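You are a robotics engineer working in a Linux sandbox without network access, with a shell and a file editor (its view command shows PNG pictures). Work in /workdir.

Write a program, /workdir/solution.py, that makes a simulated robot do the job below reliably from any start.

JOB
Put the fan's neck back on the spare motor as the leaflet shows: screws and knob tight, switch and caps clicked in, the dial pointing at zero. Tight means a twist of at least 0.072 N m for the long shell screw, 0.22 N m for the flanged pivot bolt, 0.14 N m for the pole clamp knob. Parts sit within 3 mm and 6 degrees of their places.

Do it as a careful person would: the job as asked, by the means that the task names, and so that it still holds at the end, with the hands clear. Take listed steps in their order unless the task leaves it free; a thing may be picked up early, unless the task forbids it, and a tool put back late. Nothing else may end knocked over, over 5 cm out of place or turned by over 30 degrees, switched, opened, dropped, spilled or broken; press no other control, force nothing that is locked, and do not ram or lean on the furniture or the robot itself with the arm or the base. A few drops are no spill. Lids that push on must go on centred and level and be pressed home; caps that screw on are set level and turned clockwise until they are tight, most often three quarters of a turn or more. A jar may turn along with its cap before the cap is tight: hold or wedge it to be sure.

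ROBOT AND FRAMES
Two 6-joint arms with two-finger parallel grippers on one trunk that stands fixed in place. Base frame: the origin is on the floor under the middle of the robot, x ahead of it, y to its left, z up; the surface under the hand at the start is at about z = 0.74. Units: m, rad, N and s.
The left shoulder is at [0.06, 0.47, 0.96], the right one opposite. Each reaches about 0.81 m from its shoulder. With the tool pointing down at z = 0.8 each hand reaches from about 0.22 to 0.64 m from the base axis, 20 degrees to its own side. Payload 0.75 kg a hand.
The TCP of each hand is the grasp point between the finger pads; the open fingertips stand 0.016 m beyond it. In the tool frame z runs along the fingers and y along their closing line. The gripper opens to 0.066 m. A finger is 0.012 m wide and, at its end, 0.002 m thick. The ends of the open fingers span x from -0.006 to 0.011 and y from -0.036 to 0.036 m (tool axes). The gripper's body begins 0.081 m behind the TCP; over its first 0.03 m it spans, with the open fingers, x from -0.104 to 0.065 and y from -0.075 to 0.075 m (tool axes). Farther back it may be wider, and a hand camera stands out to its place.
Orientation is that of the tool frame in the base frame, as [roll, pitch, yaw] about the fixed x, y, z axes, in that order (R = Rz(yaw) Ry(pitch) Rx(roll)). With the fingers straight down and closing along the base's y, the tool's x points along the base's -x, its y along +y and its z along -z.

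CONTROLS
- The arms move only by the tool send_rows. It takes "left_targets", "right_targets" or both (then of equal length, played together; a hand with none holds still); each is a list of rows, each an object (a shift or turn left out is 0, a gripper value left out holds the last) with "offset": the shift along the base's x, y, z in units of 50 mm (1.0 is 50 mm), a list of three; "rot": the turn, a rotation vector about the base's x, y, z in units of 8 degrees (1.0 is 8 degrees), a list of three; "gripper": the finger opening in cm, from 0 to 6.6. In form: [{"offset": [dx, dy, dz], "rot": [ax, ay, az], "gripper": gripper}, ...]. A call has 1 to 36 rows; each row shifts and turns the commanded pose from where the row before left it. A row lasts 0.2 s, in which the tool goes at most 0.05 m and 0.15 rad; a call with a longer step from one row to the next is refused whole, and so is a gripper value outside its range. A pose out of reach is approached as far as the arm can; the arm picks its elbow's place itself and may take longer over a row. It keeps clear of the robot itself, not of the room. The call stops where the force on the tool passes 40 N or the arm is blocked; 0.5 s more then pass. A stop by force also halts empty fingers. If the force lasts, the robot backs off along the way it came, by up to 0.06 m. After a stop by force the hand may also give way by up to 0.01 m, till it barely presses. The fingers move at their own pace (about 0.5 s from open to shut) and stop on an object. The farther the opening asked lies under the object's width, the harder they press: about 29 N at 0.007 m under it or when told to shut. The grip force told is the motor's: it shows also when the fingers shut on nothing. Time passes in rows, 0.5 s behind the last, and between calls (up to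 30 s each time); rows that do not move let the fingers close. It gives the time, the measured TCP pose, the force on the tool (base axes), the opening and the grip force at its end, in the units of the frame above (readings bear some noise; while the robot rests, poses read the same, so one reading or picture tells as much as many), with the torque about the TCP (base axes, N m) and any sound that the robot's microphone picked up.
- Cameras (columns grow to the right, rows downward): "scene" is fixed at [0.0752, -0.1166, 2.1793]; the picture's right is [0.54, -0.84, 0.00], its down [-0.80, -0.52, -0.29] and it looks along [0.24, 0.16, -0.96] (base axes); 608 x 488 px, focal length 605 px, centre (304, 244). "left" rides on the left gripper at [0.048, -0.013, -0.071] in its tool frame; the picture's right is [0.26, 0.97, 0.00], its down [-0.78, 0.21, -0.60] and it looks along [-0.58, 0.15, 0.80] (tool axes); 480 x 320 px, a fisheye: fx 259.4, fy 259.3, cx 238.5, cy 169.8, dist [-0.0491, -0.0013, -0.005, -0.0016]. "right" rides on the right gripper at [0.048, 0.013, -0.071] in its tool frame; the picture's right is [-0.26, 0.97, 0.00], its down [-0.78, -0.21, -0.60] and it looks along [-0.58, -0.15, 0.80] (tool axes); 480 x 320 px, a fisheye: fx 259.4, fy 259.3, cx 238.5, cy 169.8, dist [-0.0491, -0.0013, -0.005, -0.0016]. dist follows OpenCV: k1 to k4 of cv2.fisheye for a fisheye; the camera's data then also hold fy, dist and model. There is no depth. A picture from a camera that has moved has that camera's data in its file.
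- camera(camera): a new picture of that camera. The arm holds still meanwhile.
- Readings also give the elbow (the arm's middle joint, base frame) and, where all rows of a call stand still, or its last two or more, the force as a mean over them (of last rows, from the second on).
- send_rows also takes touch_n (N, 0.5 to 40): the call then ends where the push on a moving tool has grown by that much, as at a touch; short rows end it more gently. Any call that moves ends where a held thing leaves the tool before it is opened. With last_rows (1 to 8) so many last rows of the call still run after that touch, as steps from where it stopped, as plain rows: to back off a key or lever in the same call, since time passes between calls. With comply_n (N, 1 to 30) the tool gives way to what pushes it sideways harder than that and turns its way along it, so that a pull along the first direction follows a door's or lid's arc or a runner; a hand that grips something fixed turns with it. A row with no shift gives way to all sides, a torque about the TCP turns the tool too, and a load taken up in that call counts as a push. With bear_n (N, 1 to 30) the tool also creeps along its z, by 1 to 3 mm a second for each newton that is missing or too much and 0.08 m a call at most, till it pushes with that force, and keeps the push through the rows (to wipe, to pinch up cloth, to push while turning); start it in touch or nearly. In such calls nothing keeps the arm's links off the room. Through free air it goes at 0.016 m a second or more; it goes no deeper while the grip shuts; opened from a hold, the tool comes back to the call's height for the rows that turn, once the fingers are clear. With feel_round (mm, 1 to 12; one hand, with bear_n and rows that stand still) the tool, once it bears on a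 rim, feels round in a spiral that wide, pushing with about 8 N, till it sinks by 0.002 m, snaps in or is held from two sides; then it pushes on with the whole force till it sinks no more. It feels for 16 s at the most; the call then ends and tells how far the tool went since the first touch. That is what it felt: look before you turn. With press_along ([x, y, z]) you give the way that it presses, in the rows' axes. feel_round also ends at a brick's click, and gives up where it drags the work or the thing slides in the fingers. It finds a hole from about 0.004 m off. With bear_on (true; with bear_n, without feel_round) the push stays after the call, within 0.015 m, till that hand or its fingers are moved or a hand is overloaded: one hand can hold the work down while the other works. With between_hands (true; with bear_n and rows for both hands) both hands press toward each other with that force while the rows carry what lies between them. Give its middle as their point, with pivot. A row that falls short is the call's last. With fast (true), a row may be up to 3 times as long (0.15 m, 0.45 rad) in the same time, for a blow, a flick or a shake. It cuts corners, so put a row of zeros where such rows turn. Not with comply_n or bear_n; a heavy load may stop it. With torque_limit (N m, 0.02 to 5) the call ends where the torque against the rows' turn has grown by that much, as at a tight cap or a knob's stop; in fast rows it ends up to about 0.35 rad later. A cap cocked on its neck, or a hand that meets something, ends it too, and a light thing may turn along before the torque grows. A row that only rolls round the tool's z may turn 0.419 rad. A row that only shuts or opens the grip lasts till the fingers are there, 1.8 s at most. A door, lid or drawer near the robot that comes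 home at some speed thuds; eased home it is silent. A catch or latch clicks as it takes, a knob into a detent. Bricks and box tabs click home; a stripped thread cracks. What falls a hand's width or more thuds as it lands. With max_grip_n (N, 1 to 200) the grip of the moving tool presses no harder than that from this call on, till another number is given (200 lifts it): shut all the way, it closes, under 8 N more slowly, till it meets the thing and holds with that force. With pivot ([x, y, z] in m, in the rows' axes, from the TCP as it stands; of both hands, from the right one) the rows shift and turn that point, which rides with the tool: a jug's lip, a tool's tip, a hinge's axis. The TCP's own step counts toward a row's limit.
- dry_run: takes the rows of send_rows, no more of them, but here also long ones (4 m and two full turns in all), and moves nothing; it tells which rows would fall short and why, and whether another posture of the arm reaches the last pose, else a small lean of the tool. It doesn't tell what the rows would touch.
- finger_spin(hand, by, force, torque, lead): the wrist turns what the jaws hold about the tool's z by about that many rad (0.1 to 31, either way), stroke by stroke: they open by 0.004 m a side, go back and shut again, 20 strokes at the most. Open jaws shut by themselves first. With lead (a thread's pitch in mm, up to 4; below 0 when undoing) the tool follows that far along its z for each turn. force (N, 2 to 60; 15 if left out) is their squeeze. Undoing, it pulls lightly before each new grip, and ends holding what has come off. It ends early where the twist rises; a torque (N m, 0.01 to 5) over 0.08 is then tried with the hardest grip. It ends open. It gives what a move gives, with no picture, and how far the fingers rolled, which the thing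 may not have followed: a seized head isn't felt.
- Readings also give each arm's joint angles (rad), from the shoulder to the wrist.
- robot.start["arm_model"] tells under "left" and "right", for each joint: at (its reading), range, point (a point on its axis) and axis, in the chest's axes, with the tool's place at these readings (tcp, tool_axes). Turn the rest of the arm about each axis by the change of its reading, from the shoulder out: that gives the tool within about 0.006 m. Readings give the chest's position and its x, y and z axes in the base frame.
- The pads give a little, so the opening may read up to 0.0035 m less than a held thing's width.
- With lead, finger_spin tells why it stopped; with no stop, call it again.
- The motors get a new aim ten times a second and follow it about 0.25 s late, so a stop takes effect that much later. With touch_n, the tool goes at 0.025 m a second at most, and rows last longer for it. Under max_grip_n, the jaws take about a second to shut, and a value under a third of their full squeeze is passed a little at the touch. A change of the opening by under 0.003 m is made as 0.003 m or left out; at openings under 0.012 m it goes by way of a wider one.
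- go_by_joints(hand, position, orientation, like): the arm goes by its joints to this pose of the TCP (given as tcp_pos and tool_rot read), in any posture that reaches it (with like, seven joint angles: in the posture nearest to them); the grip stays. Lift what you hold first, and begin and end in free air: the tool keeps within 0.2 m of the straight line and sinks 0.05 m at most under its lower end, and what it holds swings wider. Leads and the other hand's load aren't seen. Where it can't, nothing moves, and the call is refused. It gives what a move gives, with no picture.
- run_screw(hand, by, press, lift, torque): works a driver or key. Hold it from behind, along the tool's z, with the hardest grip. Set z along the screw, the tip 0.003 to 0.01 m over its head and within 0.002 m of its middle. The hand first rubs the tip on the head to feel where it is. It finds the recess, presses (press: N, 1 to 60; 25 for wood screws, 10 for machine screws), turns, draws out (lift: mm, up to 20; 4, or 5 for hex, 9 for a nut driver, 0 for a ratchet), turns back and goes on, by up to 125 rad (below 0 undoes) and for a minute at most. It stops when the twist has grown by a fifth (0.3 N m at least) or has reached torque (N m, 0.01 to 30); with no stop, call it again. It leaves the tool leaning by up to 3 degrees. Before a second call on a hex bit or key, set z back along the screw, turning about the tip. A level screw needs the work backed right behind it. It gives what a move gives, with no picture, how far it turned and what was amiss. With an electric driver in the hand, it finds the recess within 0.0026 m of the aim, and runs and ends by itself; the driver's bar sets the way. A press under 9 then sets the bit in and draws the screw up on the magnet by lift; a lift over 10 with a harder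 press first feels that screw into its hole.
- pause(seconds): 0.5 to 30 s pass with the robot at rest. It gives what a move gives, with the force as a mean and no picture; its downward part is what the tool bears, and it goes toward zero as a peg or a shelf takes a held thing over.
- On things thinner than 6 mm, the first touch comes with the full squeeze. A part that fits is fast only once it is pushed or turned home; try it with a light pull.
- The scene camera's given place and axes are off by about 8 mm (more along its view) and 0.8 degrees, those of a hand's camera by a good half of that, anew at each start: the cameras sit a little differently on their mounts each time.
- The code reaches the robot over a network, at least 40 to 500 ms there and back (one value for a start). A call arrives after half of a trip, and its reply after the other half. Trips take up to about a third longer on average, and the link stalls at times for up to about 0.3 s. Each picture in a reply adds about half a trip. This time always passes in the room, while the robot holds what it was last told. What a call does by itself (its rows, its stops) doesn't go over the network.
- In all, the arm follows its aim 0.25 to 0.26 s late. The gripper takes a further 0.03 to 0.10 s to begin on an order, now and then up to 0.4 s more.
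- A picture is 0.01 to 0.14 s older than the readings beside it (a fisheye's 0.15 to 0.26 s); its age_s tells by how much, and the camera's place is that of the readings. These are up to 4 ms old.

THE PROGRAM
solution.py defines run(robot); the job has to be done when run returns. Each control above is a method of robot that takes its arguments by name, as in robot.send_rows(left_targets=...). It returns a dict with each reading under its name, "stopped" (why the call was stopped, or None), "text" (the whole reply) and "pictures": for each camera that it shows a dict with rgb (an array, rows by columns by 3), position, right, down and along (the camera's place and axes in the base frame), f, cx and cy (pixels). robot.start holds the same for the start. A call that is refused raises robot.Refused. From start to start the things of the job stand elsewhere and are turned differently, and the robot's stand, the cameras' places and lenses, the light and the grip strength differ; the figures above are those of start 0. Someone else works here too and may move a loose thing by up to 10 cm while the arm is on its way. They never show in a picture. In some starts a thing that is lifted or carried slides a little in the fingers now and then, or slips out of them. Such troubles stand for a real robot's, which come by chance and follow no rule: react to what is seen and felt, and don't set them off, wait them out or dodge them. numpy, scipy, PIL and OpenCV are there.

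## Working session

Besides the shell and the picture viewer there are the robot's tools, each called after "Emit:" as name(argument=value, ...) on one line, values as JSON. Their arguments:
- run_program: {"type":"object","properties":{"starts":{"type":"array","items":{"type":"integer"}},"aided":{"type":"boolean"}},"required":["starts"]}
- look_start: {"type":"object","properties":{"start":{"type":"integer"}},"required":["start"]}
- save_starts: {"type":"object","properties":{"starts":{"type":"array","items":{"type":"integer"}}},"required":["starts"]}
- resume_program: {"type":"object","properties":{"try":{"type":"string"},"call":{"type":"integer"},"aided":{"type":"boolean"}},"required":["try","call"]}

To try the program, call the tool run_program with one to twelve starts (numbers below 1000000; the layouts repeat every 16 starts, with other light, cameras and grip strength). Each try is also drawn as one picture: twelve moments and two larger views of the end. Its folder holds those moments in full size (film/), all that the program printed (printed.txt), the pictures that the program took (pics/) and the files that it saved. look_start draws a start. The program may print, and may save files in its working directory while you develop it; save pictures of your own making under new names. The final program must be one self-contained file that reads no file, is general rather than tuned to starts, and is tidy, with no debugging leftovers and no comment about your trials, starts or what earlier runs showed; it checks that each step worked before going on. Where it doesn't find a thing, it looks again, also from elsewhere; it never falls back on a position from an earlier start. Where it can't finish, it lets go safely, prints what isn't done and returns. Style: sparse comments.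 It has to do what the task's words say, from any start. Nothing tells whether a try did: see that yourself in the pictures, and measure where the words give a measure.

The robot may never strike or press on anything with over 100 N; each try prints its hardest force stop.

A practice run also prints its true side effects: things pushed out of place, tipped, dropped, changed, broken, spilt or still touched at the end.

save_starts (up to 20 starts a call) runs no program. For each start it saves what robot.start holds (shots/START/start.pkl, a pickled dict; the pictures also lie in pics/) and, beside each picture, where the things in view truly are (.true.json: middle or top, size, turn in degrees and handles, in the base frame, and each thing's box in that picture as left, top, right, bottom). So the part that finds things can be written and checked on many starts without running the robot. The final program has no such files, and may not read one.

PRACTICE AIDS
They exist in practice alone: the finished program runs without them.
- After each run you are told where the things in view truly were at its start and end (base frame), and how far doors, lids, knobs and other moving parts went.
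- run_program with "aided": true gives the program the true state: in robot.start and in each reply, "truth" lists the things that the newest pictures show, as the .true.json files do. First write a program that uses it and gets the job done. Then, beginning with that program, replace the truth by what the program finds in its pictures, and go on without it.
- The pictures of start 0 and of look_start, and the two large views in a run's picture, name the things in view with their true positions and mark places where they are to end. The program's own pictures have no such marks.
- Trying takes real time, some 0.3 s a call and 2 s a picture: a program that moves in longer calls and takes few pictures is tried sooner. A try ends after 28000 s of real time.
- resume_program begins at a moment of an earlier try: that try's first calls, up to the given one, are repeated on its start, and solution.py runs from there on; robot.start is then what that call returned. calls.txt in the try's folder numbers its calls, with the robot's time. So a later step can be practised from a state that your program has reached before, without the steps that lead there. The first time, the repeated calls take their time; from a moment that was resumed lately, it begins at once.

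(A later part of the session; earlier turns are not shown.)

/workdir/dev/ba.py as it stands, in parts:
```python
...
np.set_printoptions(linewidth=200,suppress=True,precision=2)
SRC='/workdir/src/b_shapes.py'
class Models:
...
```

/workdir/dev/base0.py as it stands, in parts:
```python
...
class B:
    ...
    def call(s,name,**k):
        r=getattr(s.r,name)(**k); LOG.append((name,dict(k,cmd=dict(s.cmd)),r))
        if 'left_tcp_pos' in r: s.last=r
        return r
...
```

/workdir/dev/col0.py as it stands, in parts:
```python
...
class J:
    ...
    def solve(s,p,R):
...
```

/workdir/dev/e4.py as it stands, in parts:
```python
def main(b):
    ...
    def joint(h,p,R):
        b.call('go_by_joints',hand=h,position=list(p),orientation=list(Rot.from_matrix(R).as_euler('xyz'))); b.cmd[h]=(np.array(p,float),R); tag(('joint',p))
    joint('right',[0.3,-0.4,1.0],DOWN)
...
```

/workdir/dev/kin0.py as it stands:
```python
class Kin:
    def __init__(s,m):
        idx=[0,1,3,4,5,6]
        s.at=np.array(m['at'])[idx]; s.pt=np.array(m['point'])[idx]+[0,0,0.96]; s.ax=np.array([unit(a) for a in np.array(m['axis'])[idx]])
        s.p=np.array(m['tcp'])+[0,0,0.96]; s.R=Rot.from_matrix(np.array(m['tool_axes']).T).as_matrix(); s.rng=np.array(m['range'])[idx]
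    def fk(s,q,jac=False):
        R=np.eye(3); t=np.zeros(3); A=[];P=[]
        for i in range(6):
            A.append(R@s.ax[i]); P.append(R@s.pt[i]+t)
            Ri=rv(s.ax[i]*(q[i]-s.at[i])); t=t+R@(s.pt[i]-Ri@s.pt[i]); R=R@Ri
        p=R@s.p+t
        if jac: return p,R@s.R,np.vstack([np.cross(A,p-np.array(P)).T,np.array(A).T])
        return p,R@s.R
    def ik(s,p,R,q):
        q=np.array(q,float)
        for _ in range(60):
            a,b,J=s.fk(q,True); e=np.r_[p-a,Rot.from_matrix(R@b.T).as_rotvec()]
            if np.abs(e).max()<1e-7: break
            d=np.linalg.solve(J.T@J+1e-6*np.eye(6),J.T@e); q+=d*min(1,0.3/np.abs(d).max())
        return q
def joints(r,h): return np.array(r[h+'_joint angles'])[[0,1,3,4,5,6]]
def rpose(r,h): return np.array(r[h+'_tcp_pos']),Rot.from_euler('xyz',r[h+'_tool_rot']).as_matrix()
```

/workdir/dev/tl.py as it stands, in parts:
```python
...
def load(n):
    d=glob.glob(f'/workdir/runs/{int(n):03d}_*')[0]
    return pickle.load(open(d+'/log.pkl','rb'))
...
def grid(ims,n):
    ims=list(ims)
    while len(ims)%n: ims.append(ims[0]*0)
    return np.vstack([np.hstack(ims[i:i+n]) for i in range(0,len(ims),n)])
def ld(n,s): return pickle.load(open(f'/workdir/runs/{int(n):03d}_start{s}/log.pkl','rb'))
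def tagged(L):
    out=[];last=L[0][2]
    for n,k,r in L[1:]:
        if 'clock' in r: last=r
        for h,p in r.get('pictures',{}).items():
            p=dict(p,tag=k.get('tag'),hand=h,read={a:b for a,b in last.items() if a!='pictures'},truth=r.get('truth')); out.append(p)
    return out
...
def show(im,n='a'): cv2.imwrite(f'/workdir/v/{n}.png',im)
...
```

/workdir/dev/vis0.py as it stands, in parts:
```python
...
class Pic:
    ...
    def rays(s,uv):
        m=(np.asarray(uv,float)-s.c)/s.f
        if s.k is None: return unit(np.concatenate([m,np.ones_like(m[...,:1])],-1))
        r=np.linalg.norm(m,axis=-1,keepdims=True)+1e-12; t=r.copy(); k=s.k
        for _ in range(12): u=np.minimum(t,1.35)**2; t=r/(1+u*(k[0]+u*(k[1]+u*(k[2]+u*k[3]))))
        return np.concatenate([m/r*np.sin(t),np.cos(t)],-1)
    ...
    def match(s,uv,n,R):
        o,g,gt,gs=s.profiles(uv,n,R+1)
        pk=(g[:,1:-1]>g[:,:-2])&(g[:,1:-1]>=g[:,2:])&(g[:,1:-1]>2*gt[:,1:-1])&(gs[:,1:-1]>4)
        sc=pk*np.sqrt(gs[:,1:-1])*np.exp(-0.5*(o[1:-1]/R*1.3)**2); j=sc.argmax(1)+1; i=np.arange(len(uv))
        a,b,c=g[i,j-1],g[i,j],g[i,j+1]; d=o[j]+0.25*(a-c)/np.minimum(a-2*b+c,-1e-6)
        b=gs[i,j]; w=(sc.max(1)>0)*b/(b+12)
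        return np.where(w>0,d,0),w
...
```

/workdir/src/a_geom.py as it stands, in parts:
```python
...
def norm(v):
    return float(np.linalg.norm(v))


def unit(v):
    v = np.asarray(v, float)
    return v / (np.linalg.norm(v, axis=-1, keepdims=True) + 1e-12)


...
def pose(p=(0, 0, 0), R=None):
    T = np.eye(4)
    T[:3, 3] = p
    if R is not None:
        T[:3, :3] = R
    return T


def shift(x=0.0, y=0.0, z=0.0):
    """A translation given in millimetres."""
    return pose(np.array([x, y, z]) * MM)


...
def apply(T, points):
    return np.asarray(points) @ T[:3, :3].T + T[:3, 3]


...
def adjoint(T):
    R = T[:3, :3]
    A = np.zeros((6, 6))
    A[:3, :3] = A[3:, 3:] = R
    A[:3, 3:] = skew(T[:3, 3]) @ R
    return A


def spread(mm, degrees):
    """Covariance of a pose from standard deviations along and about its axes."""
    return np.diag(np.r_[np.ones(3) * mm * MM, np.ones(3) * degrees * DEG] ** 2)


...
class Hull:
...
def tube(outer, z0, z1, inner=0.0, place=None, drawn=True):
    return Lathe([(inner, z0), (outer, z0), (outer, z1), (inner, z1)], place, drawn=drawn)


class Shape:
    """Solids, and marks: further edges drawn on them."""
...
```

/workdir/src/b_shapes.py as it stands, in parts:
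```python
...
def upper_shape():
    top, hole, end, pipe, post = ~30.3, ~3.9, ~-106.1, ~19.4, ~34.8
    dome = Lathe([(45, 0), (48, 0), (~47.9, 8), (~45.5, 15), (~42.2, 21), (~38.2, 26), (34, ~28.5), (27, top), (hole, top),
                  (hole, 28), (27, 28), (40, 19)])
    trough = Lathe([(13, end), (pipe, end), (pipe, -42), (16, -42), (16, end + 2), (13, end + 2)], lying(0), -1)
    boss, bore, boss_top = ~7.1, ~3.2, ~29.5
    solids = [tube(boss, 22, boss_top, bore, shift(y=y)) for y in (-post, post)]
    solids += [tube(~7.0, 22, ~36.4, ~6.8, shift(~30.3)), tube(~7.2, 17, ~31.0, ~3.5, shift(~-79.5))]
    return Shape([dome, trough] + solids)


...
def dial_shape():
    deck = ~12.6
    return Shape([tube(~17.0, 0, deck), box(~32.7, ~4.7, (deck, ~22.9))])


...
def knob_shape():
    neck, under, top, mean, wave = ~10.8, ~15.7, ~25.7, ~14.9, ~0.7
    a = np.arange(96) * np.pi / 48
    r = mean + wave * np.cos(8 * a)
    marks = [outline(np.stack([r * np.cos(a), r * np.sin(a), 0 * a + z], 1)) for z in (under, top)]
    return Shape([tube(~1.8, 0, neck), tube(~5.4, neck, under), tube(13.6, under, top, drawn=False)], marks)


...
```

```bash
cd /workdir/dev; export OMP_NUM_THREADS=1 OPENBLAS_NUM_THREADS=1; python - <<'E'
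from am import *
np.set_printoptions(linewidth=250,suppress=True,precision=1)
A,B=ld(6,0),ld(6,16); h='left'; last=None
for (n,k,r),(_,_,r2) in zip(A[2:],B[2:]):
    if 'clock' not in r: continue
    e=[(rpose(x,h)[0]-k['cmd'][h][0])*1000 for x in (r,r2)]; t=k['tag']
    if t[0]=='joint': e=[(rpose(x,h)[0]-t[1])*1000 for x in (r,r2)]
    elif t[0]!='grip': e=[x-t[1] for x in e]
    f=lambda v:','.join('%.1f'%x for x in v)
    if t[0] in('step','tiny','tiny10'):
        if t!=last: print('\n',t[0],f(t[1]),end=': ')
        print(f(e[0]),end=' | ')
    else: print(t[0],r['clock'],f(e[0]),'/',f(e[1]),'F',f(r['left_contact_force']),r['left_width'],r['stopped'] or '')
    last=t
    if t[0] in('touch','bear') or r['stopped']: print([l for l in r['text'].split('\n') if not re.match(r'(left_|right_|chest|clock)',l)])
E
```

```text
joint 2.8 0.5,2.5,-2.7 / -0.3,2.5,-2.6 F 0.7,-0.4,4.1 0.066 
zero 3.6 0.4,2.3,-3.4 / -0.5,2.3,-3.3 F 2.3,-1.0,4.7 0.066 
zero 4.4 0.3,2.3,-3.6 / -0.6,2.3,-3.5 F 0.9,-0.8,4.2 0.066 
zero 5.2 0.2,2.3,-3.8 / -0.7,2.4,-3.7 F 1.3,-0.3,4.2 0.066 
up 6.0 -2.5,4.3,-20.3 / -2.8,4.1,-21.5 F 1.8,-1.6,-5.9 0.066 
down 6.8 -0.6,1.6,-1.6 / -0.3,1.9,-2.8 F 1.3,0.1,3.8 0.066 
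up 7.6 -3.2,3.6,-20.4 / -2.7,4.2,-21.0 F 2.2,-0.8,-6.2 0.066 
down 8.4 -1.3,1.3,-2.0 / -0.8,1.3,-2.2 F 1.1,-1.0,5.0 0.066 
up 9.2 -2.5,2.5,-18.1 / -3.1,3.5,-21.2 F -0.8,0.1,-6.8 0.066 
down 9.9 -0.4,0.6,-0.8 / -1.4,2.0,-4.0 F 1.1,-0.6,3.6 0.066 
up 10.8 -2.7,2.7,-19.7 / -3.8,4.0,-20.8 F 1.8,-1.4,-6.8 0.066 
down 11.5 -0.2,0.0,-1.9 / -0.7,1.4,-2.2 F 1.6,0.1,4.1 0.066 
up 12.3 -2.2,1.8,-19.2 / -3.4,3.5,-20.8 F 2.1,-0.7,-5.6 0.066 
down 13.1 -1.3,0.9,-2.7 / -0.6,1.2,-2.4 F 4.0,-3.0,3.6 0.066 
up 13.9 -3.0,2.4,-18.5 / -3.1,3.5,-21.7 F 1.1,-0.4,-6.9 0.066 
down 14.7 -0.4,0.1,0.7 / -1.0,1.3,-3.4 F 0.7,-1.3,4.1 0.066 
up 17.3 -3.1,2.5,-20.2 / -3.3,3.5,-20.9 F 1.1,-0.9,-7.1 0.066 
slow 19.9 -1.1,0.8,-3.1 / -1.2,1.4,-2.4 F 1.4,-1.0,4.2 0.066 
up 22.5 -3.2,3.0,-21.0 / -3.1,3.0,-20.2 F 0.9,-1.7,-7.1 0.066 
slow 25.1 -0.2,-0.2,-2.1 / -1.1,1.4,-2.6 F 1.5,-1.4,4.6 0.066 
up 27.7 -3.2,2.9,-21.1 / -3.2,2.9,-20.2 F 1.9,-1.1,-6.5 0.066 
slow 30.3 -1.1,0.8,-3.2 / -0.6,0.8,-2.7 F 1.2,-0.7,4.3 0.066 
up 32.9 -3.2,3.0,-20.6 / -3.3,3.2,-21.2 F 1.8,-1.4,-6.4 0.066 
slow 35.5 -0.7,0.5,-3.2 / -0.7,0.8,-3.2 F 1.8,-1.0,4.8 0.066 
up 38.1 -3.1,2.7,-20.7 / -3.7,3.6,-20.8 F 1.2,-1.2,-6.9 0.066 
slow 40.7 -1.1,0.8,-2.9 / -1.0,1.0,-2.9 F 2.6,-0.8,4.2 0.066 
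up 43.3 -3.1,2.9,-20.4 / -2.7,2.8,-19.5 F 1.4,0.1,-6.7 0.066 
slow 45.9 -1.6,1.2,-3.7 / -0.9,0.9,-2.3 F 1.6,-2.0,4.5 0.066 

 tiny 0.0,0.0,0.0: -1.6,1.3,-3.9 | -1.7,1.4,-4.1 | -1.6,1.2,-4.2 | -1.7,1.3,-4.3 | -1.7,1.3,-4.5 | -1.7,1.3,-4.6 | -1.7,1.4,-4.7 | -1.5,1.6,-4.9 | 
 tiny10 0.0,0.0,0.0: -1.6,1.7,-5.2 | -1.8,1.6,-5.6 | -1.9,1.6,-5.9 | -1.8,1.6,-6.2 | 
 step -0.0,-0.5,-0.0: -1.8,2.1,-6.2 | -1.8,2.6,-6.3 | -1.8,3.1,-6.7 | -1.8,3.6,-6.7 | -1.7,3.8,-7.4 | -1.7,3.6,-7.2 | -1.2,3.6,-7.1 | -1.3,4.0,-7.0 | -1.5,3.5,-6.9 | -1.4,3.0,-6.9 | -1.3,3.4,-6.9 | -1.4,2.9,-7.0 | 
 step 0.0,0.5,0.0: -1.4,2.3,-7.0 | -1.4,1.7,-7.0 | -1.4,1.2,-7.1 | -1.5,0.8,-7.2 | -1.5,0.3,-7.3 | -2.1,0.8,-8.8 | -2.2,0.4,-8.9 | -2.2,-0.1,-9.0 | -2.2,0.9,-9.6 | -2.1,0.6,-9.7 | -2.1,0.1,-9.7 | -2.2,-0.3,-9.8 | 
 step -0.5,-0.0,-0.0: -1.7,-0.2,-9.9 | -1.9,0.7,-11.3 | -2.0,1.2,-12.7 | -1.6,1.3,-12.8 | -2.2,2.3,-14.0 | -2.4,2.8,-15.2 | -1.9,2.8,-15.1 | -1.5,2.8,-15.1 | -1.3,2.5,-15.0 | -1.9,3.4,-16.4 | -1.4,3.4,-16.4 | -1.0,3.4,-16.3 | 
 step 0.5,0.0,0.0: -1.5,3.4,-16.2 | -2.0,3.4,-16.0 | -2.5,3.3,-15.9 | -2.7,3.2,-15.7 | -3.2,3.2,-15.5 | -3.7,3.2,-15.3 | -3.8,2.5,-14.6 | -4.2,2.5,-14.4 | -4.4,2.6,-14.2 | -3.9,1.9,-12.5 | -3.9,1.8,-12.1 | -4.2,1.5,-12.0 | 
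 step -0.0,-0.0,-0.5: -4.1,1.5,-11.4 | -4.0,1.4,-10.8 | -3.9,1.4,-10.2 | -3.9,1.4,-9.7 | -3.8,1.4,-9.1 | -3.8,1.4,-8.7 | -3.5,1.1,-8.1 | -3.5,1.1,-7.6 | -3.0,0.6,-7.2 | -3.0,0.6,-6.8 | -2.8,0.6,-6.0 | -2.8,0.6,-5.6 | 
 step 0.0,0.0,0.5: -2.7,0.7,-6.2 | -2.7,0.7,-6.8 | -2.7,0.7,-7.4 | -2.7,0.7,-7.9 | -2.7,0.7,-8.4 | -2.7,0.8,-8.9 | -3.2,1.4,-9.7 | -3.2,1.4,-10.1 | -3.3,1.6,-10.6 | -3.3,1.6,-11.0 | -3.6,1.9,-11.5 | -3.6,2.0,-11.9 | joint 122.1 -1.1,1.7,-5.8 / -1.0,2.1,-5.5 F 8.4,-7.6,-2.8 0.066 
grip 122.8 -2.1,2.4,-5.7 / -1.4,2.4,-5.6 F 6.9,-6.9,-3.9 0.066 
grip 124.0 -2.6,2.4,-5.9 / -1.9,2.3,-5.3 F 7.6,-6.6,-3.6 0.05 
grip 125.1 -2.4,2.8,-5.8 / -2.0,2.4,-5.3 F 1.8,-1.3,-4.0 0.0352 
grip 126.2 -2.9,2.2,-5.8 / -2.1,2.4,-5.2 F 5.7,-6.1,-3.2 0.02 
grip 127.2 -2.8,2.5,-5.7 / -2.0,2.6,-6.0 F 0.9,-0.2,-4.2 0.01 
grip 128.3 -1.7,1.9,-5.5 / -2.4,2.9,-6.0 F 7.4,-5.4,-2.3 0.0 
near 129.9 -0.2,-0.1,-0.4 / -0.5,0.3,-0.2 F 1.3,-1.2,5.0 0.0 
touch 131.8 -0.9,0.4,21.4 / -1.2,0.9,21.2 F 0.9,-2.0,-0.3 0.0 stopped in row 7 (left hand): the force on the tool changed by as much as was asked; the commanded pose now lies on the row's line, as far along as the tool got
["left joints allow a turn about the tool's z of: [3.84, -2.269]", "stopped in row 7 (left hand): the force on the tool changed by as much as was asked; the commanded pose now lies on the row's line, as far along as the tool got"]
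zero 132.6 -1.0,0.4,21.4 / -1.2,0.9,21.2 F 5.0,-4.2,-2.2 0.0 
up 133.8 -4.8,4.4,17.1 / -4.8,4.5,16.3 F -0.7,0.2,-7.4 0.0 
down 134.8 -0.8,0.5,25.9 / -1.3,1.1,24.0 F 1.2,-1.9,5.4 0.0 
plain 135.9 -0.9,0.6,24.2 / -1.3,1.0,23.4 F 2.0,-0.4,4.9 0.0 
press 137.3 -1.3,0.8,27.5 / -1.1,1.3,27.3 F -1.1,2.2,23.2 0.0 
press 138.7 -0.9,0.0,33.6 / -1.0,-0.5,33.5 F -1.0,0.4,0.0 0.0 stopped in row 3 (left hand): the force on the tool passed its limit at 51 N (the readings are from after the stop); the commanded pose is now the measured one
["left joints allow a turn about the tool's z of: [3.84, -2.269]", 'stops so far: 1, the hardest at 51 N', 'stopped in row 3 (left hand): the force on the tool passed its limit at 51 N (the readings are from after the stop); the commanded pose is now the measured one']
up 140.1 -3.7,2.8,28.1 / -3.2,2.5,27.9 F 0.0,0.8,-7.3 0.0 
joint 141.2 -0.7,0.1,-0.3 / -0.9,0.4,-0.5 F 2.3,-1.6,4.7 0.0 
bear 144.8 -1.0,0.3,-13.6 / -1.2,0.2,-13.6 F -0.2,-0.7,9.9 0.0 
["left joints allow a turn about the tool's z of: [3.84, -2.269]", 'stops so far: 1, the hardest at 51 N']
zero 145.6 -0.9,0.3,-13.6 / -1.2,0.3,-13.6 F 1.0,-0.8,10.2 0.0 
bear 149.3 -0.9,0.2,-13.6 / -1.2,0.1,-13.6 F -2.8,1.4,20.1 0.0004 
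["left joints allow a turn about the tool's z of: [3.84, -2.269]", 'stops so far: 1, the hardest at 51 N']
zero 150.1 -0.9,0.2,-13.6 / -1.2,0.1,-13.6 F -2.3,2.3,19.7 0.0004 
bear 153.8 -0.8,0.0,-13.6 / -1.3,0.2,-13.6 F -3.3,2.4,33.5 0.0008 
["left joints allow a turn about the tool's z of: [3.84, -2.269]", 'stops so far: 1, the hardest at 51 N']
zero 154.6 -0.8,0.0,-13.6 / -1.3,0.2,-13.6 F -4.1,2.8,32.9 0.0008 
up 155.8 -5.0,4.5,-25.9 / -3.7,2.7,-19.3 F -1.3,-0.2,-7.6 0.0 
down 156.8 -0.6,0.2,-17.9 / 1.1,-1.7,-11.3 F 1.7,-1.0,4.6 0.0 
joint 158.2 -2.8,2.9,-9.4 / -2.7,2.5,-9.1 F 0.3,-0.5,-6.6 0.0 
```

```bash
cd /workdir/dev
export OMP_NUM_THREADS=1 OPENBLAS_NUM_THREADS=1; python - <<'E'
from tl import *
P=tagged(ld(6,0))
def big(p,k=2):
    im=cv2.resize((255*(p['rgb'][:,:,::-1]/255.)**0.55).astype('u1'),None,fx=k,fy=k,interpolation=cv2.INTER_CUBIC)
    for x in range(0,480,40): cv2.putText(im,str(x),(x*k,215),0,0.4,(0,255,0)); im[::10,x*k]=(0,255,0)
    for y in range(0,320,40): cv2.putText(im,str(y),(0,y*k),0,0.4,(0,255,0)); im[y*k,::10]=(0,255,0)
    return im[200:]
show(grid([big(P[i]) for i in (0,2,3,5)],2))
E
```

```text
(no output)
```

View /workdir/v/a.png

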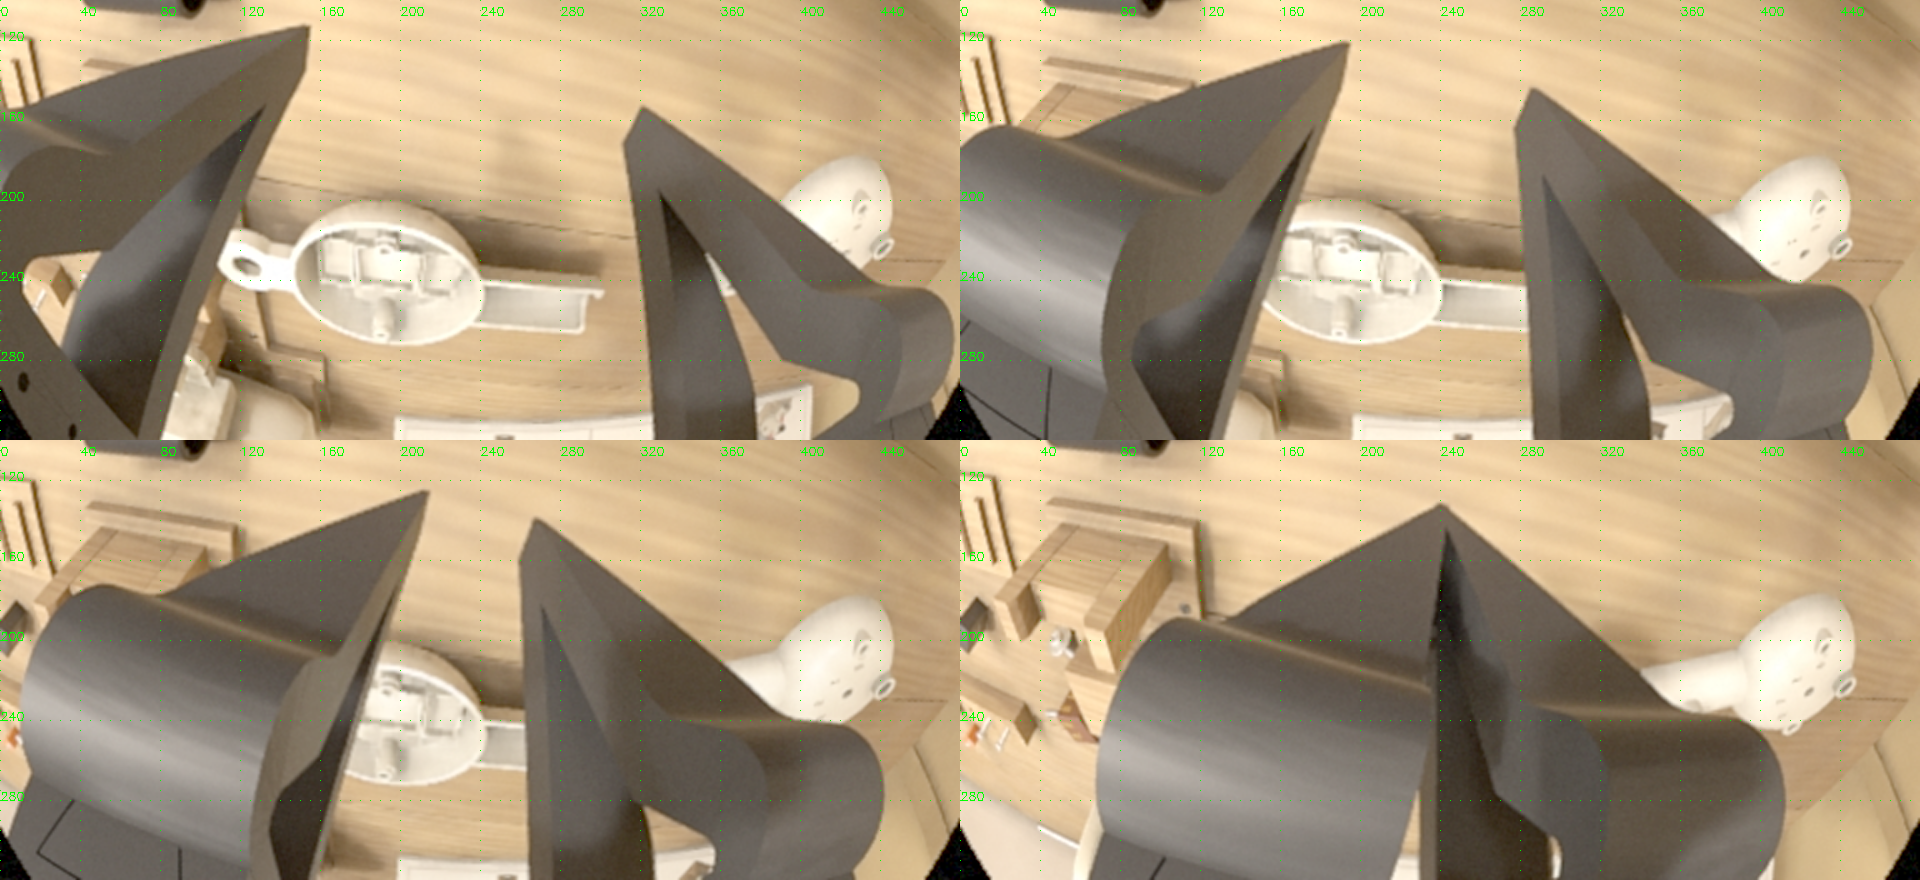

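```bash
cd /workdir/dev; export OMP_NUM_THREADS=1 OPENBLAS_NUM_THREADS=1; python - <<'E'
from am import *
np.set_printoptions(linewidth=250,suppress=True,precision=1)
D=pickle.load(open('am.pkl','rb')); S=D[0,'left']; one=np.ones(6)
B=lambda d:adjoint(inv(d['told'])@pose([0.45,0,0.8]))
from scipy.optimize import least_squares
L=ld(6,0); K=Kin(L[0][2]['arm_model']['left'])
M0=inv(S[0]['tool'])@S[0]['told']; M0=M0@exp(np.mean([log(inv(M0)@inv(d['tool'])@d['told']) for d in S],0)); print(M0*1000)
for d in S: T=d['told']@inv(M0); d['q']=K.ik(T[:3,3],T[:3,:3],d['q'])
def res(x): return np.concatenate([np.linalg.cholesky(np.linalg.inv(np.linalg.inv(d['H'])+spread(0.1,0.02))).T@log(inv(exp(x[:6])@pose(*K.fk(d['q']+x[6:12]))@M0@exp(x[12:]))@shift(-5,-5)@d['T']) for d in S]+[x/np.r_[[.01]*6,[.04]*6,[.004]*3,[.008]*3]])
o=least_squares(res,np.zeros(18),loss='soft_l1'); x=o.x; print(x*1000,np.std(o.fun),np.sqrt(np.diag(np.linalg.inv(o.jac.T@o.jac)))*1000)
p=Pic(tagged(L)[0]); M=M0@exp(x[12:])
def ray(uv,w,s): return M[:3,3]-[0,s*w/2000,0],M[:3,:3]@p.rays(np.array(uv)-0.25)
def face(uv,w,s): o,d=ray(uv,w,s); return (o-d*o[1]/d[1])*1000
def tr(obs):
    rs=[ray(*o) for o in obs]; return 1000*np.linalg.solve(sum(np.eye(3)-np.outer(d,d) for o,d in rs),sum((np.eye(3)-np.outer(d,d))@o for o,d in rs))
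print('tip L',tr([((154,113),66,-1),((194.5,121),35.2,-1),((214.5,125),20,-1),((241.5,132),0,-1)]),'R',tr([((321,153),66,1),((286.5,144),35.2,1),((267.5,138.5),20,1),((241.5,132),0,1)]))
print('far R',tr([((311,171.5),66,1),((277.5,162.5),35.2,1),((259.5,159),20,1)]))
print('outer L',tr([((7.5,156),66,-1),((57.5,168.5),35.2,-1),((87.5,177.5),20,-1),((140,189),0,-1)]),'R',tr([((445,243.5),66,1),((419,243),35.2,1),((395,239),20,1),((361,236),0,1)]))
print('inner L',tr([((57.5,177.5),66,-1),((127.5,196),35.2,-1),((167.5,207.5),20,-1)]))
for uv in [(154,113),(153,134),(79,319),(131.5,154),(57.5,177.5),(25,174)]: print('L',uv,face(uv,66,-1))
for uv in [(321,153),(311,171.5),(326.5,319),(330,196),(415,245),(450,270)]: print('R',uv,face(uv,66,1))
for uv in [(127.5,196),(100,196),(80,225),(71,270),(76,319)]: print('L35',uv,face(uv,35.2,-1))
print('knuckle',tr([((22,163),35.2,-1),((53,173),20,-1),((112,189),0,-1)]),tr([((11,225),20,-1),((68,260),0,-1)]))
E
```

```text
[[ 255.8 -775.6 -577.1   48. ]
 [ 966.7  205.3  152.5  -12.7]
 [   0.2 -596.9  802.3  -71.2]
 [   0.     0.     0.  1000. ]]
[  1.2  -3.    2.   -4.8  -5.   -0.5  -3.4  11.9  -6.2  15.  -13.4 -67.    2.2  -3.2  -0.6   8.6  -9.7  -3.7] 1.6233368245951825 [ 4.2  0.7  0.5  0.5  0.6  8.9  8.9  1.2  0.7  0.4  0.8 10.5  0.6  0.1  0.2  0.3  6.2  8.4]
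tip L [ 8.9  0.  14.2] R [ 8.2  0.2 14.9]
far R [-1.9  0.3 16. ]
outer L [ 21.4 -20.7 -39.3] R [ 23.1  19.4 -42.3]
inner L [ 19.1  -5.6 -39.1]
L (154, 113) [ 8.9  0.  14.2]
L (153, 134) [-1.2  0.  15.9]
L (79, 319) [ -6.6   0.  -57.1]
L (131.5, 154) [ 5.8  0.  -9.1]
L (57.5, 177.5) [ 25.8   0.  -45.4]
L (25, 174) [ 31.7   0.  -52.2]
R (321, 153) [ 8.3  0.  14.6]
R (311, 171.5) [-1.7  0.  15.2]
R (326.5, 319) [-13.8   0.  -44.1]
R (330, 196) [ 3.9  0.  -6.3]
R (415, 245) [ 24.8   0.  -45. ]
R (450, 270) [ 30.    0.  -55.7]
L35 (127.5, 196) [ 34.2   0.  -53.3]
L35 (100, 196) [ 39.2   0.  -58.6]
L35 (80, 225) [ 39.7   0.  -61.8]
L35 (71, 270) [ 38.3   0.  -64.1]
L35 (76, 319) [ 35.1  -0.  -66.2]
knuckle [ 27.6 -22.5 -46.5] [ 27.5 -23.7 -58. ]
```

```bash
cd /workdir
python - <<'E'
import re
f='/workdir/src/b_shapes.py'; t=open(f).read()
def rep(name,body):
    global t
    t=re.sub(r'def %s_shape\(\):\n.*?(?=\n\n\ndef |\Z)'%name,'def %s_shape():\n%s'%(name,body),t,flags=re.S)
rep('switch','''    side, height = ~27.5, ~27.7
    return Shape([box(side, side, (0, height)), tube(1.9, height, 61.5)])''')
rep('bolt','''    return Shape([tube(2.3, 0, 23.8), tube(10.4, 23.8, 25.3), tube(4.7, 25.3, 29.3)])''')
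rep('screw','''    return Shape([tube(1.9, 0, 40.3), tube(4.1, 40.3, 43.8)])''')
t=t.replace('tube(~7.0, 22, ~36.4, ~6.8, shift(~30.3))','tube(8.3, 22, ~36.4, ~5.7, shift(~31.0))').replace('tube(~1.8, 0, neck), tube(~5.4','tube(2.4, 0, neck), tube(~5.4').replace('box(~32.7, ~4.7,','box(~32.7, 6.4,')
t+='''

def finger_shape(side, grow=0.0):
    """One finger in the tool's frame, with the jaws shut."""
    near, far, near_z, far_z, thick = ~8.6, ~-1.8, ~14.4, ~16.0, ~2.0
    tip_y, root_near, root_far, root_in, root_out, root_side = ~0.0, ~20.0, ~-7.0, ~5.0, ~20.5, ~22.0
    blade = [(near, tip_y, near_z), (far, tip_y, far_z), (near, tip_y + thick, near_z), (far, tip_y + thick, far_z),
             (root_near, root_in, -41), (root_far, root_in, -41), (root_side, root_out, -41), (root_far, root_out, -41)]
    knuckle = [(x, y, z) for y in (4.5, 24.5) for x, z in ((-7, -41), (21, -40.5), (27, -45), (30, -53), (27, -66), (-11, -66))]
    solids = []
    for corners in (np.array(blade), np.array(knuckle)):
        corners = np.vstack([corners + np.array(c) * grow for c in itertools.product((-1, 1), repeat=3)]) if grow else corners
        solids.append(Hull(corners * [1, side, 1], drawn=not solids and not grow))
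    return Shape(solids)
'''
open(f,'w').write(t)
E
cat > src/c_vision.py <<'E'


# ---------------------------------------------------------------- pictures

GAMMA = 2.2
BINS = 8
DRAWS = np.random.default_rng(0).standard_normal((1500, 6))
DRAWS[0] = 0


def frame_of(data):
    U, _, V = np.linalg.svd(np.array([data["right"], data["down"], data["along"]]).T)
    return pose(data["position"], U @ V)


class Picture:
    """A fisheye picture. T is the camera's pose; blockers are shapes that ride with it."""

    def __init__(self, data):
        self.rgb = np.ascontiguousarray(data["rgb"])
        self.f, self.c, self.k = np.array([data["f"], data["fy"]]), np.array([data["cx"], data["cy"]]), data["dist"]
        self.T = frame_of(data)
        self.light = cv2.GaussianBlur(cv2.LUT(self.rgb, (np.arange(256, dtype="f4") / 255) ** GAMMA), (0, 0), 0.6)
        self.size = np.array(self.rgb.shape[1::-1])
        self.blockers, self.maps = [], {}

    def stretch(self, theta):
        u, k = np.minimum(theta, 1.35) ** 2, self.k
        return 1 + u * (k[0] + u * (k[1] + u * (k[2] + u * k[3])))

    def project(self, X):
        r = np.hypot(X[..., 0], X[..., 1]) + 1e-12
        theta = np.arctan2(r, X[..., 2])
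        return X[..., :2] * (theta * self.stretch(theta) / r)[..., None] * self.f + self.c

    def rays(self, uv):
        m = (np.asarray(uv, float) - self.c) / self.f
        theta = r = np.linalg.norm(m, axis=-1, keepdims=True) + 1e-12
        for _ in range(10):
            theta = r / self.stretch(theta)
        return np.concatenate([m / r * np.sin(theta), np.cos(theta)], -1)

    def inside(self, uv, margin=3):
        return ((uv > margin) & (uv < self.size - 1 - margin)).all(-1) & (((uv - self.c) ** 2).sum(-1) < self.f[0] ** 2)

    def flow(self, X):
        """How the pixels of points move with a twist given in the camera's frame."""
        G = np.stack([self.project(X + e * 1e-6) - self.project(X - e * 1e-6) for e in np.eye(3)], -1) / 2e-6
        return np.concatenate([G, np.cross(X[:, None], G)], -1)

    def edge_map(self, blur):
        """Edge strength, 0 to 255, for each direction of the gradient."""
        if 0 not in self.maps:
            image = cv2.GaussianBlur(self.rgb.astype("f4"), (0, 0), 0.7)
            gx, gy = cv2.Scharr(image, -1, 1, 0, scale=1 / 32), cv2.Scharr(image, -1, 0, 1, scale=1 / 32)
            ones = np.ones((1, 3), "f4")
            power, phase = cv2.cartToPolar(cv2.transform(gx * gx - gy * gy, ones), cv2.transform(2 * gx * gy, ones))
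            strength = power / (power + 20 + 0.7 * cv2.blur(power, (7, 7)))
            turns = np.arange(BINS, dtype="f4") * np.float32(2 * np.pi / BINS)
            self.maps[0] = np.array([(255 * strength * np.maximum(0, np.cos(phase - a)) ** 2).astype("u1") for a in turns])
        if blur not in self.maps:
            disc = cv2.getStructuringElement(cv2.MORPH_ELLIPSE, (2 * blur + 1,) * 2)
            self.maps[blur] = np.array([cv2.GaussianBlur(cv2.dilate(m, disc), (0, 0), 0.8 * blur) for m in self.maps[0]])
        return self.maps[blur]

    def support(self, uv, normals, blur):
        """Edge strength under pixels (..., n, 2) whose edges have the given normals (n, 2)."""
        bins = np.round(np.arctan2(normals[..., 1], normals[..., 0]) * BINS / np.pi).astype(np.int32) % BINS
        u, v = (np.clip(uv[..., i] + 0.5, 0, self.size[i] - 1).astype(np.int32) for i in (0, 1))
        return self.edge_map(blur).take((bins * self.size[1] + v) * self.size[0] + u)

    def match(self, uv, normals, reach):
        """The offset of the likeliest edge along each normal, and how clear it is."""
        offsets = np.arange(-reach - 1, reach + 1.01, 0.5)
        along = normals[:, None, ::-1] * [1, -1]
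        line_ = uv[:, None] + offsets[:, None] * normals[:, None]
        a, b, c = (cv2.remap(self.light, (line_ + s * along).astype("f4"), None, cv2.INTER_CUBIC, borderMode=cv2.BORDER_REPLICATE)
                   for s in (-1, 0, 1))
        mean = (a + b + c) / 3
        change = mean[:, 2:] - mean[:, :-2]
        across, aside = np.linalg.norm(change, axis=-1), np.linalg.norm(c - a, axis=-1)[:, 2:-2] / 2
        shown = np.linalg.norm(change * (np.maximum(mean[:, 1:-1], 0) + 0.003) ** (1 / GAMMA - 1), axis=-1)[:, 1:-1] * 255 / GAMMA
        before, here, after = across[:, :-2], across[:, 1:-1], across[:, 2:]
        merit = ((here > before) & (here >= after) & (here > 2 * aside) & (shown > 3)) * np.sqrt(shown)
        best = np.arange(len(uv)), (merit * np.exp(-0.85 * (offsets[2:-2] / reach) ** 2)).argmax(1)
        bend = np.minimum(before[best] - 2 * here[best] + after[best], -1e-7)
        clear = (merit[best] > 0) * shown[best] / (shown[best] + 10)
        return np.where(clear > 0, offsets[2:-2][best[1]] + 0.25 * (before[best] - after[best]) / bend, 0), clear

    def hidden(self, X, others):
        """Which points (camera frame) lie behind one of the others, given as (shape, pose in the room)."""
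        depth, rays, out = np.linalg.norm(X, axis=1), unit(X), np.zeros(len(X), bool)
        for shape, C in self.blockers + [(s, inv(self.T) @ T) for s, T in others]:
            middle = apply(C, shape.middle)
            nearest = np.clip(rays @ middle, 0, depth)[:, None] * rays
            ids = np.flatnonzero(~out & (((nearest - middle) ** 2).sum(1) < shape.radius ** 2))
            if len(ids):
                out[ids] = shape.hit(inv(C)[:3, 3], rays[ids] @ C[:3, :3]) < depth[ids] - 0.5 * MM
        return out

    def visible(self, shape, T, others, apart=2.0):
        """Edge samples of a shape at pose T that this picture can show, some pixels apart."""
        C = inv(self.T) @ T
        eye = inv(C)[:3, 3]
        edges = shape.edges(eye)
        X = apply(C, edges[:, :3])
        uv = self.project(X)
        length = np.linalg.norm(self.project(X + edges[:, 3:] @ C[:3, :3].T * MM) - uv, axis=1)
        ids = np.flatnonzero((np.diff(np.floor(np.cumsum(np.r_[0, np.minimum(length / apart, 1)]))) > 0) & self.inside(uv))
        ids = ids[~self.hidden(X[ids], others)]
        if len(ids):
            ids = ids[shape.hit(eye, unit(edges[ids, :3] - eye)) > np.linalg.norm(X[ids], axis=1) - 0.1 * MM]
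        return edges[ids]

    def trace(self, edges, T):
        """Pixels and normals of edge samples, and the pixels' flow with a twist in the shape's own frame."""
        C = inv(self.T) @ T
        X = apply(C, edges[:, :3])
        uv = self.project(X)
        tangents = unit(self.project(X + edges[:, 3:] @ C[:3, :3].T * 1e-5) - uv)
        return uv, tangents[:, ::-1] * [1, -1], self.flow(X) @ adjoint(C)


class Fit:
    """Lays a shape on the edges in pictures, starting from pose T with covariance cov in the shape's frame."""

    def __init__(self, shape, T, cov, pictures, others, blurs=(1,), reaches=(3, 2, 1.5)):
        self.T, self.information, self.score, self.count = T, np.zeros((6, 6)), 0.0, 0
        values, vectors = np.linalg.eigh(cov)
        root = vectors * np.sqrt(np.maximum(values, 0))
        views = self.views(shape, pictures, others)
        for stage, blur in enumerate(blurs if views else ()):
            self.search(views, root * 0.45 ** stage, blur, 0.004 * (stage == 0))
        if views and max(np.abs(p.trace(e[:1], T)[0] - p.trace(e[:1], self.T)[0]).max() for p, e in views) > 3:
            views = self.views(shape, pictures, others)
        for reach in reaches if views else ():
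            self.descend(views, reach, T, cov)

    def views(self, shape, pictures, others):
        found = [(p, p.visible(shape, self.T, others)) for p in pictures]
        return [(p, edges) for p, edges in found if len(edges) > 5]

    def search(self, views, root, blur, penalty):
        twists = (DRAWS @ root.T).astype("f4")
        every = 1 + sum(len(edges) for _, edges in views) // 300
        total, count = 0, 0
        for picture, edges in views:
            uv, normals, flow = picture.trace(edges[::every], self.T)
            tried = (twists @ flow.reshape(-1, 6).T.astype("f4")).reshape(len(twists), -1, 2) + uv.astype("f4")
            total, count = total + picture.support(tried, normals, blur).sum(1), count + len(uv)
        self.T = self.T @ exp(twists[np.argmax(total / (255 * count) - penalty * (DRAWS ** 2).sum(1))].astype(float))

    def descend(self, views, reach, start, cov):
        rows = []
        for picture, edges in views:
            uv, normals, flow = picture.trace(edges, self.T)
            rows.append(np.c_[np.einsum("ni,nij->nj", normals, flow), np.stack(picture.match(uv, normals, reach), 1)])
        rows = np.vstack(rows)
        J, offset, clear = rows[:, :6], rows[:, 6], rows[:, 7]
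        back, step = log(inv(self.T) @ start), np.zeros(6)
        for _ in range(4):
            weight = clear / (1 + ((offset - J @ step) / (0.3 * reach)) ** 2)
            self.information = J.T @ (J * weight[:, None])
            step = back + np.linalg.solve(np.eye(6) + cov @ self.information, cov @ J.T @ (weight * (offset - J @ back)))
        self.T, self.count = self.T @ exp(step), len(rows)
        self.score = float(np.mean(clear * (np.abs(offset - J @ step) < 0.8)))
E
```

```text
(no output)
```

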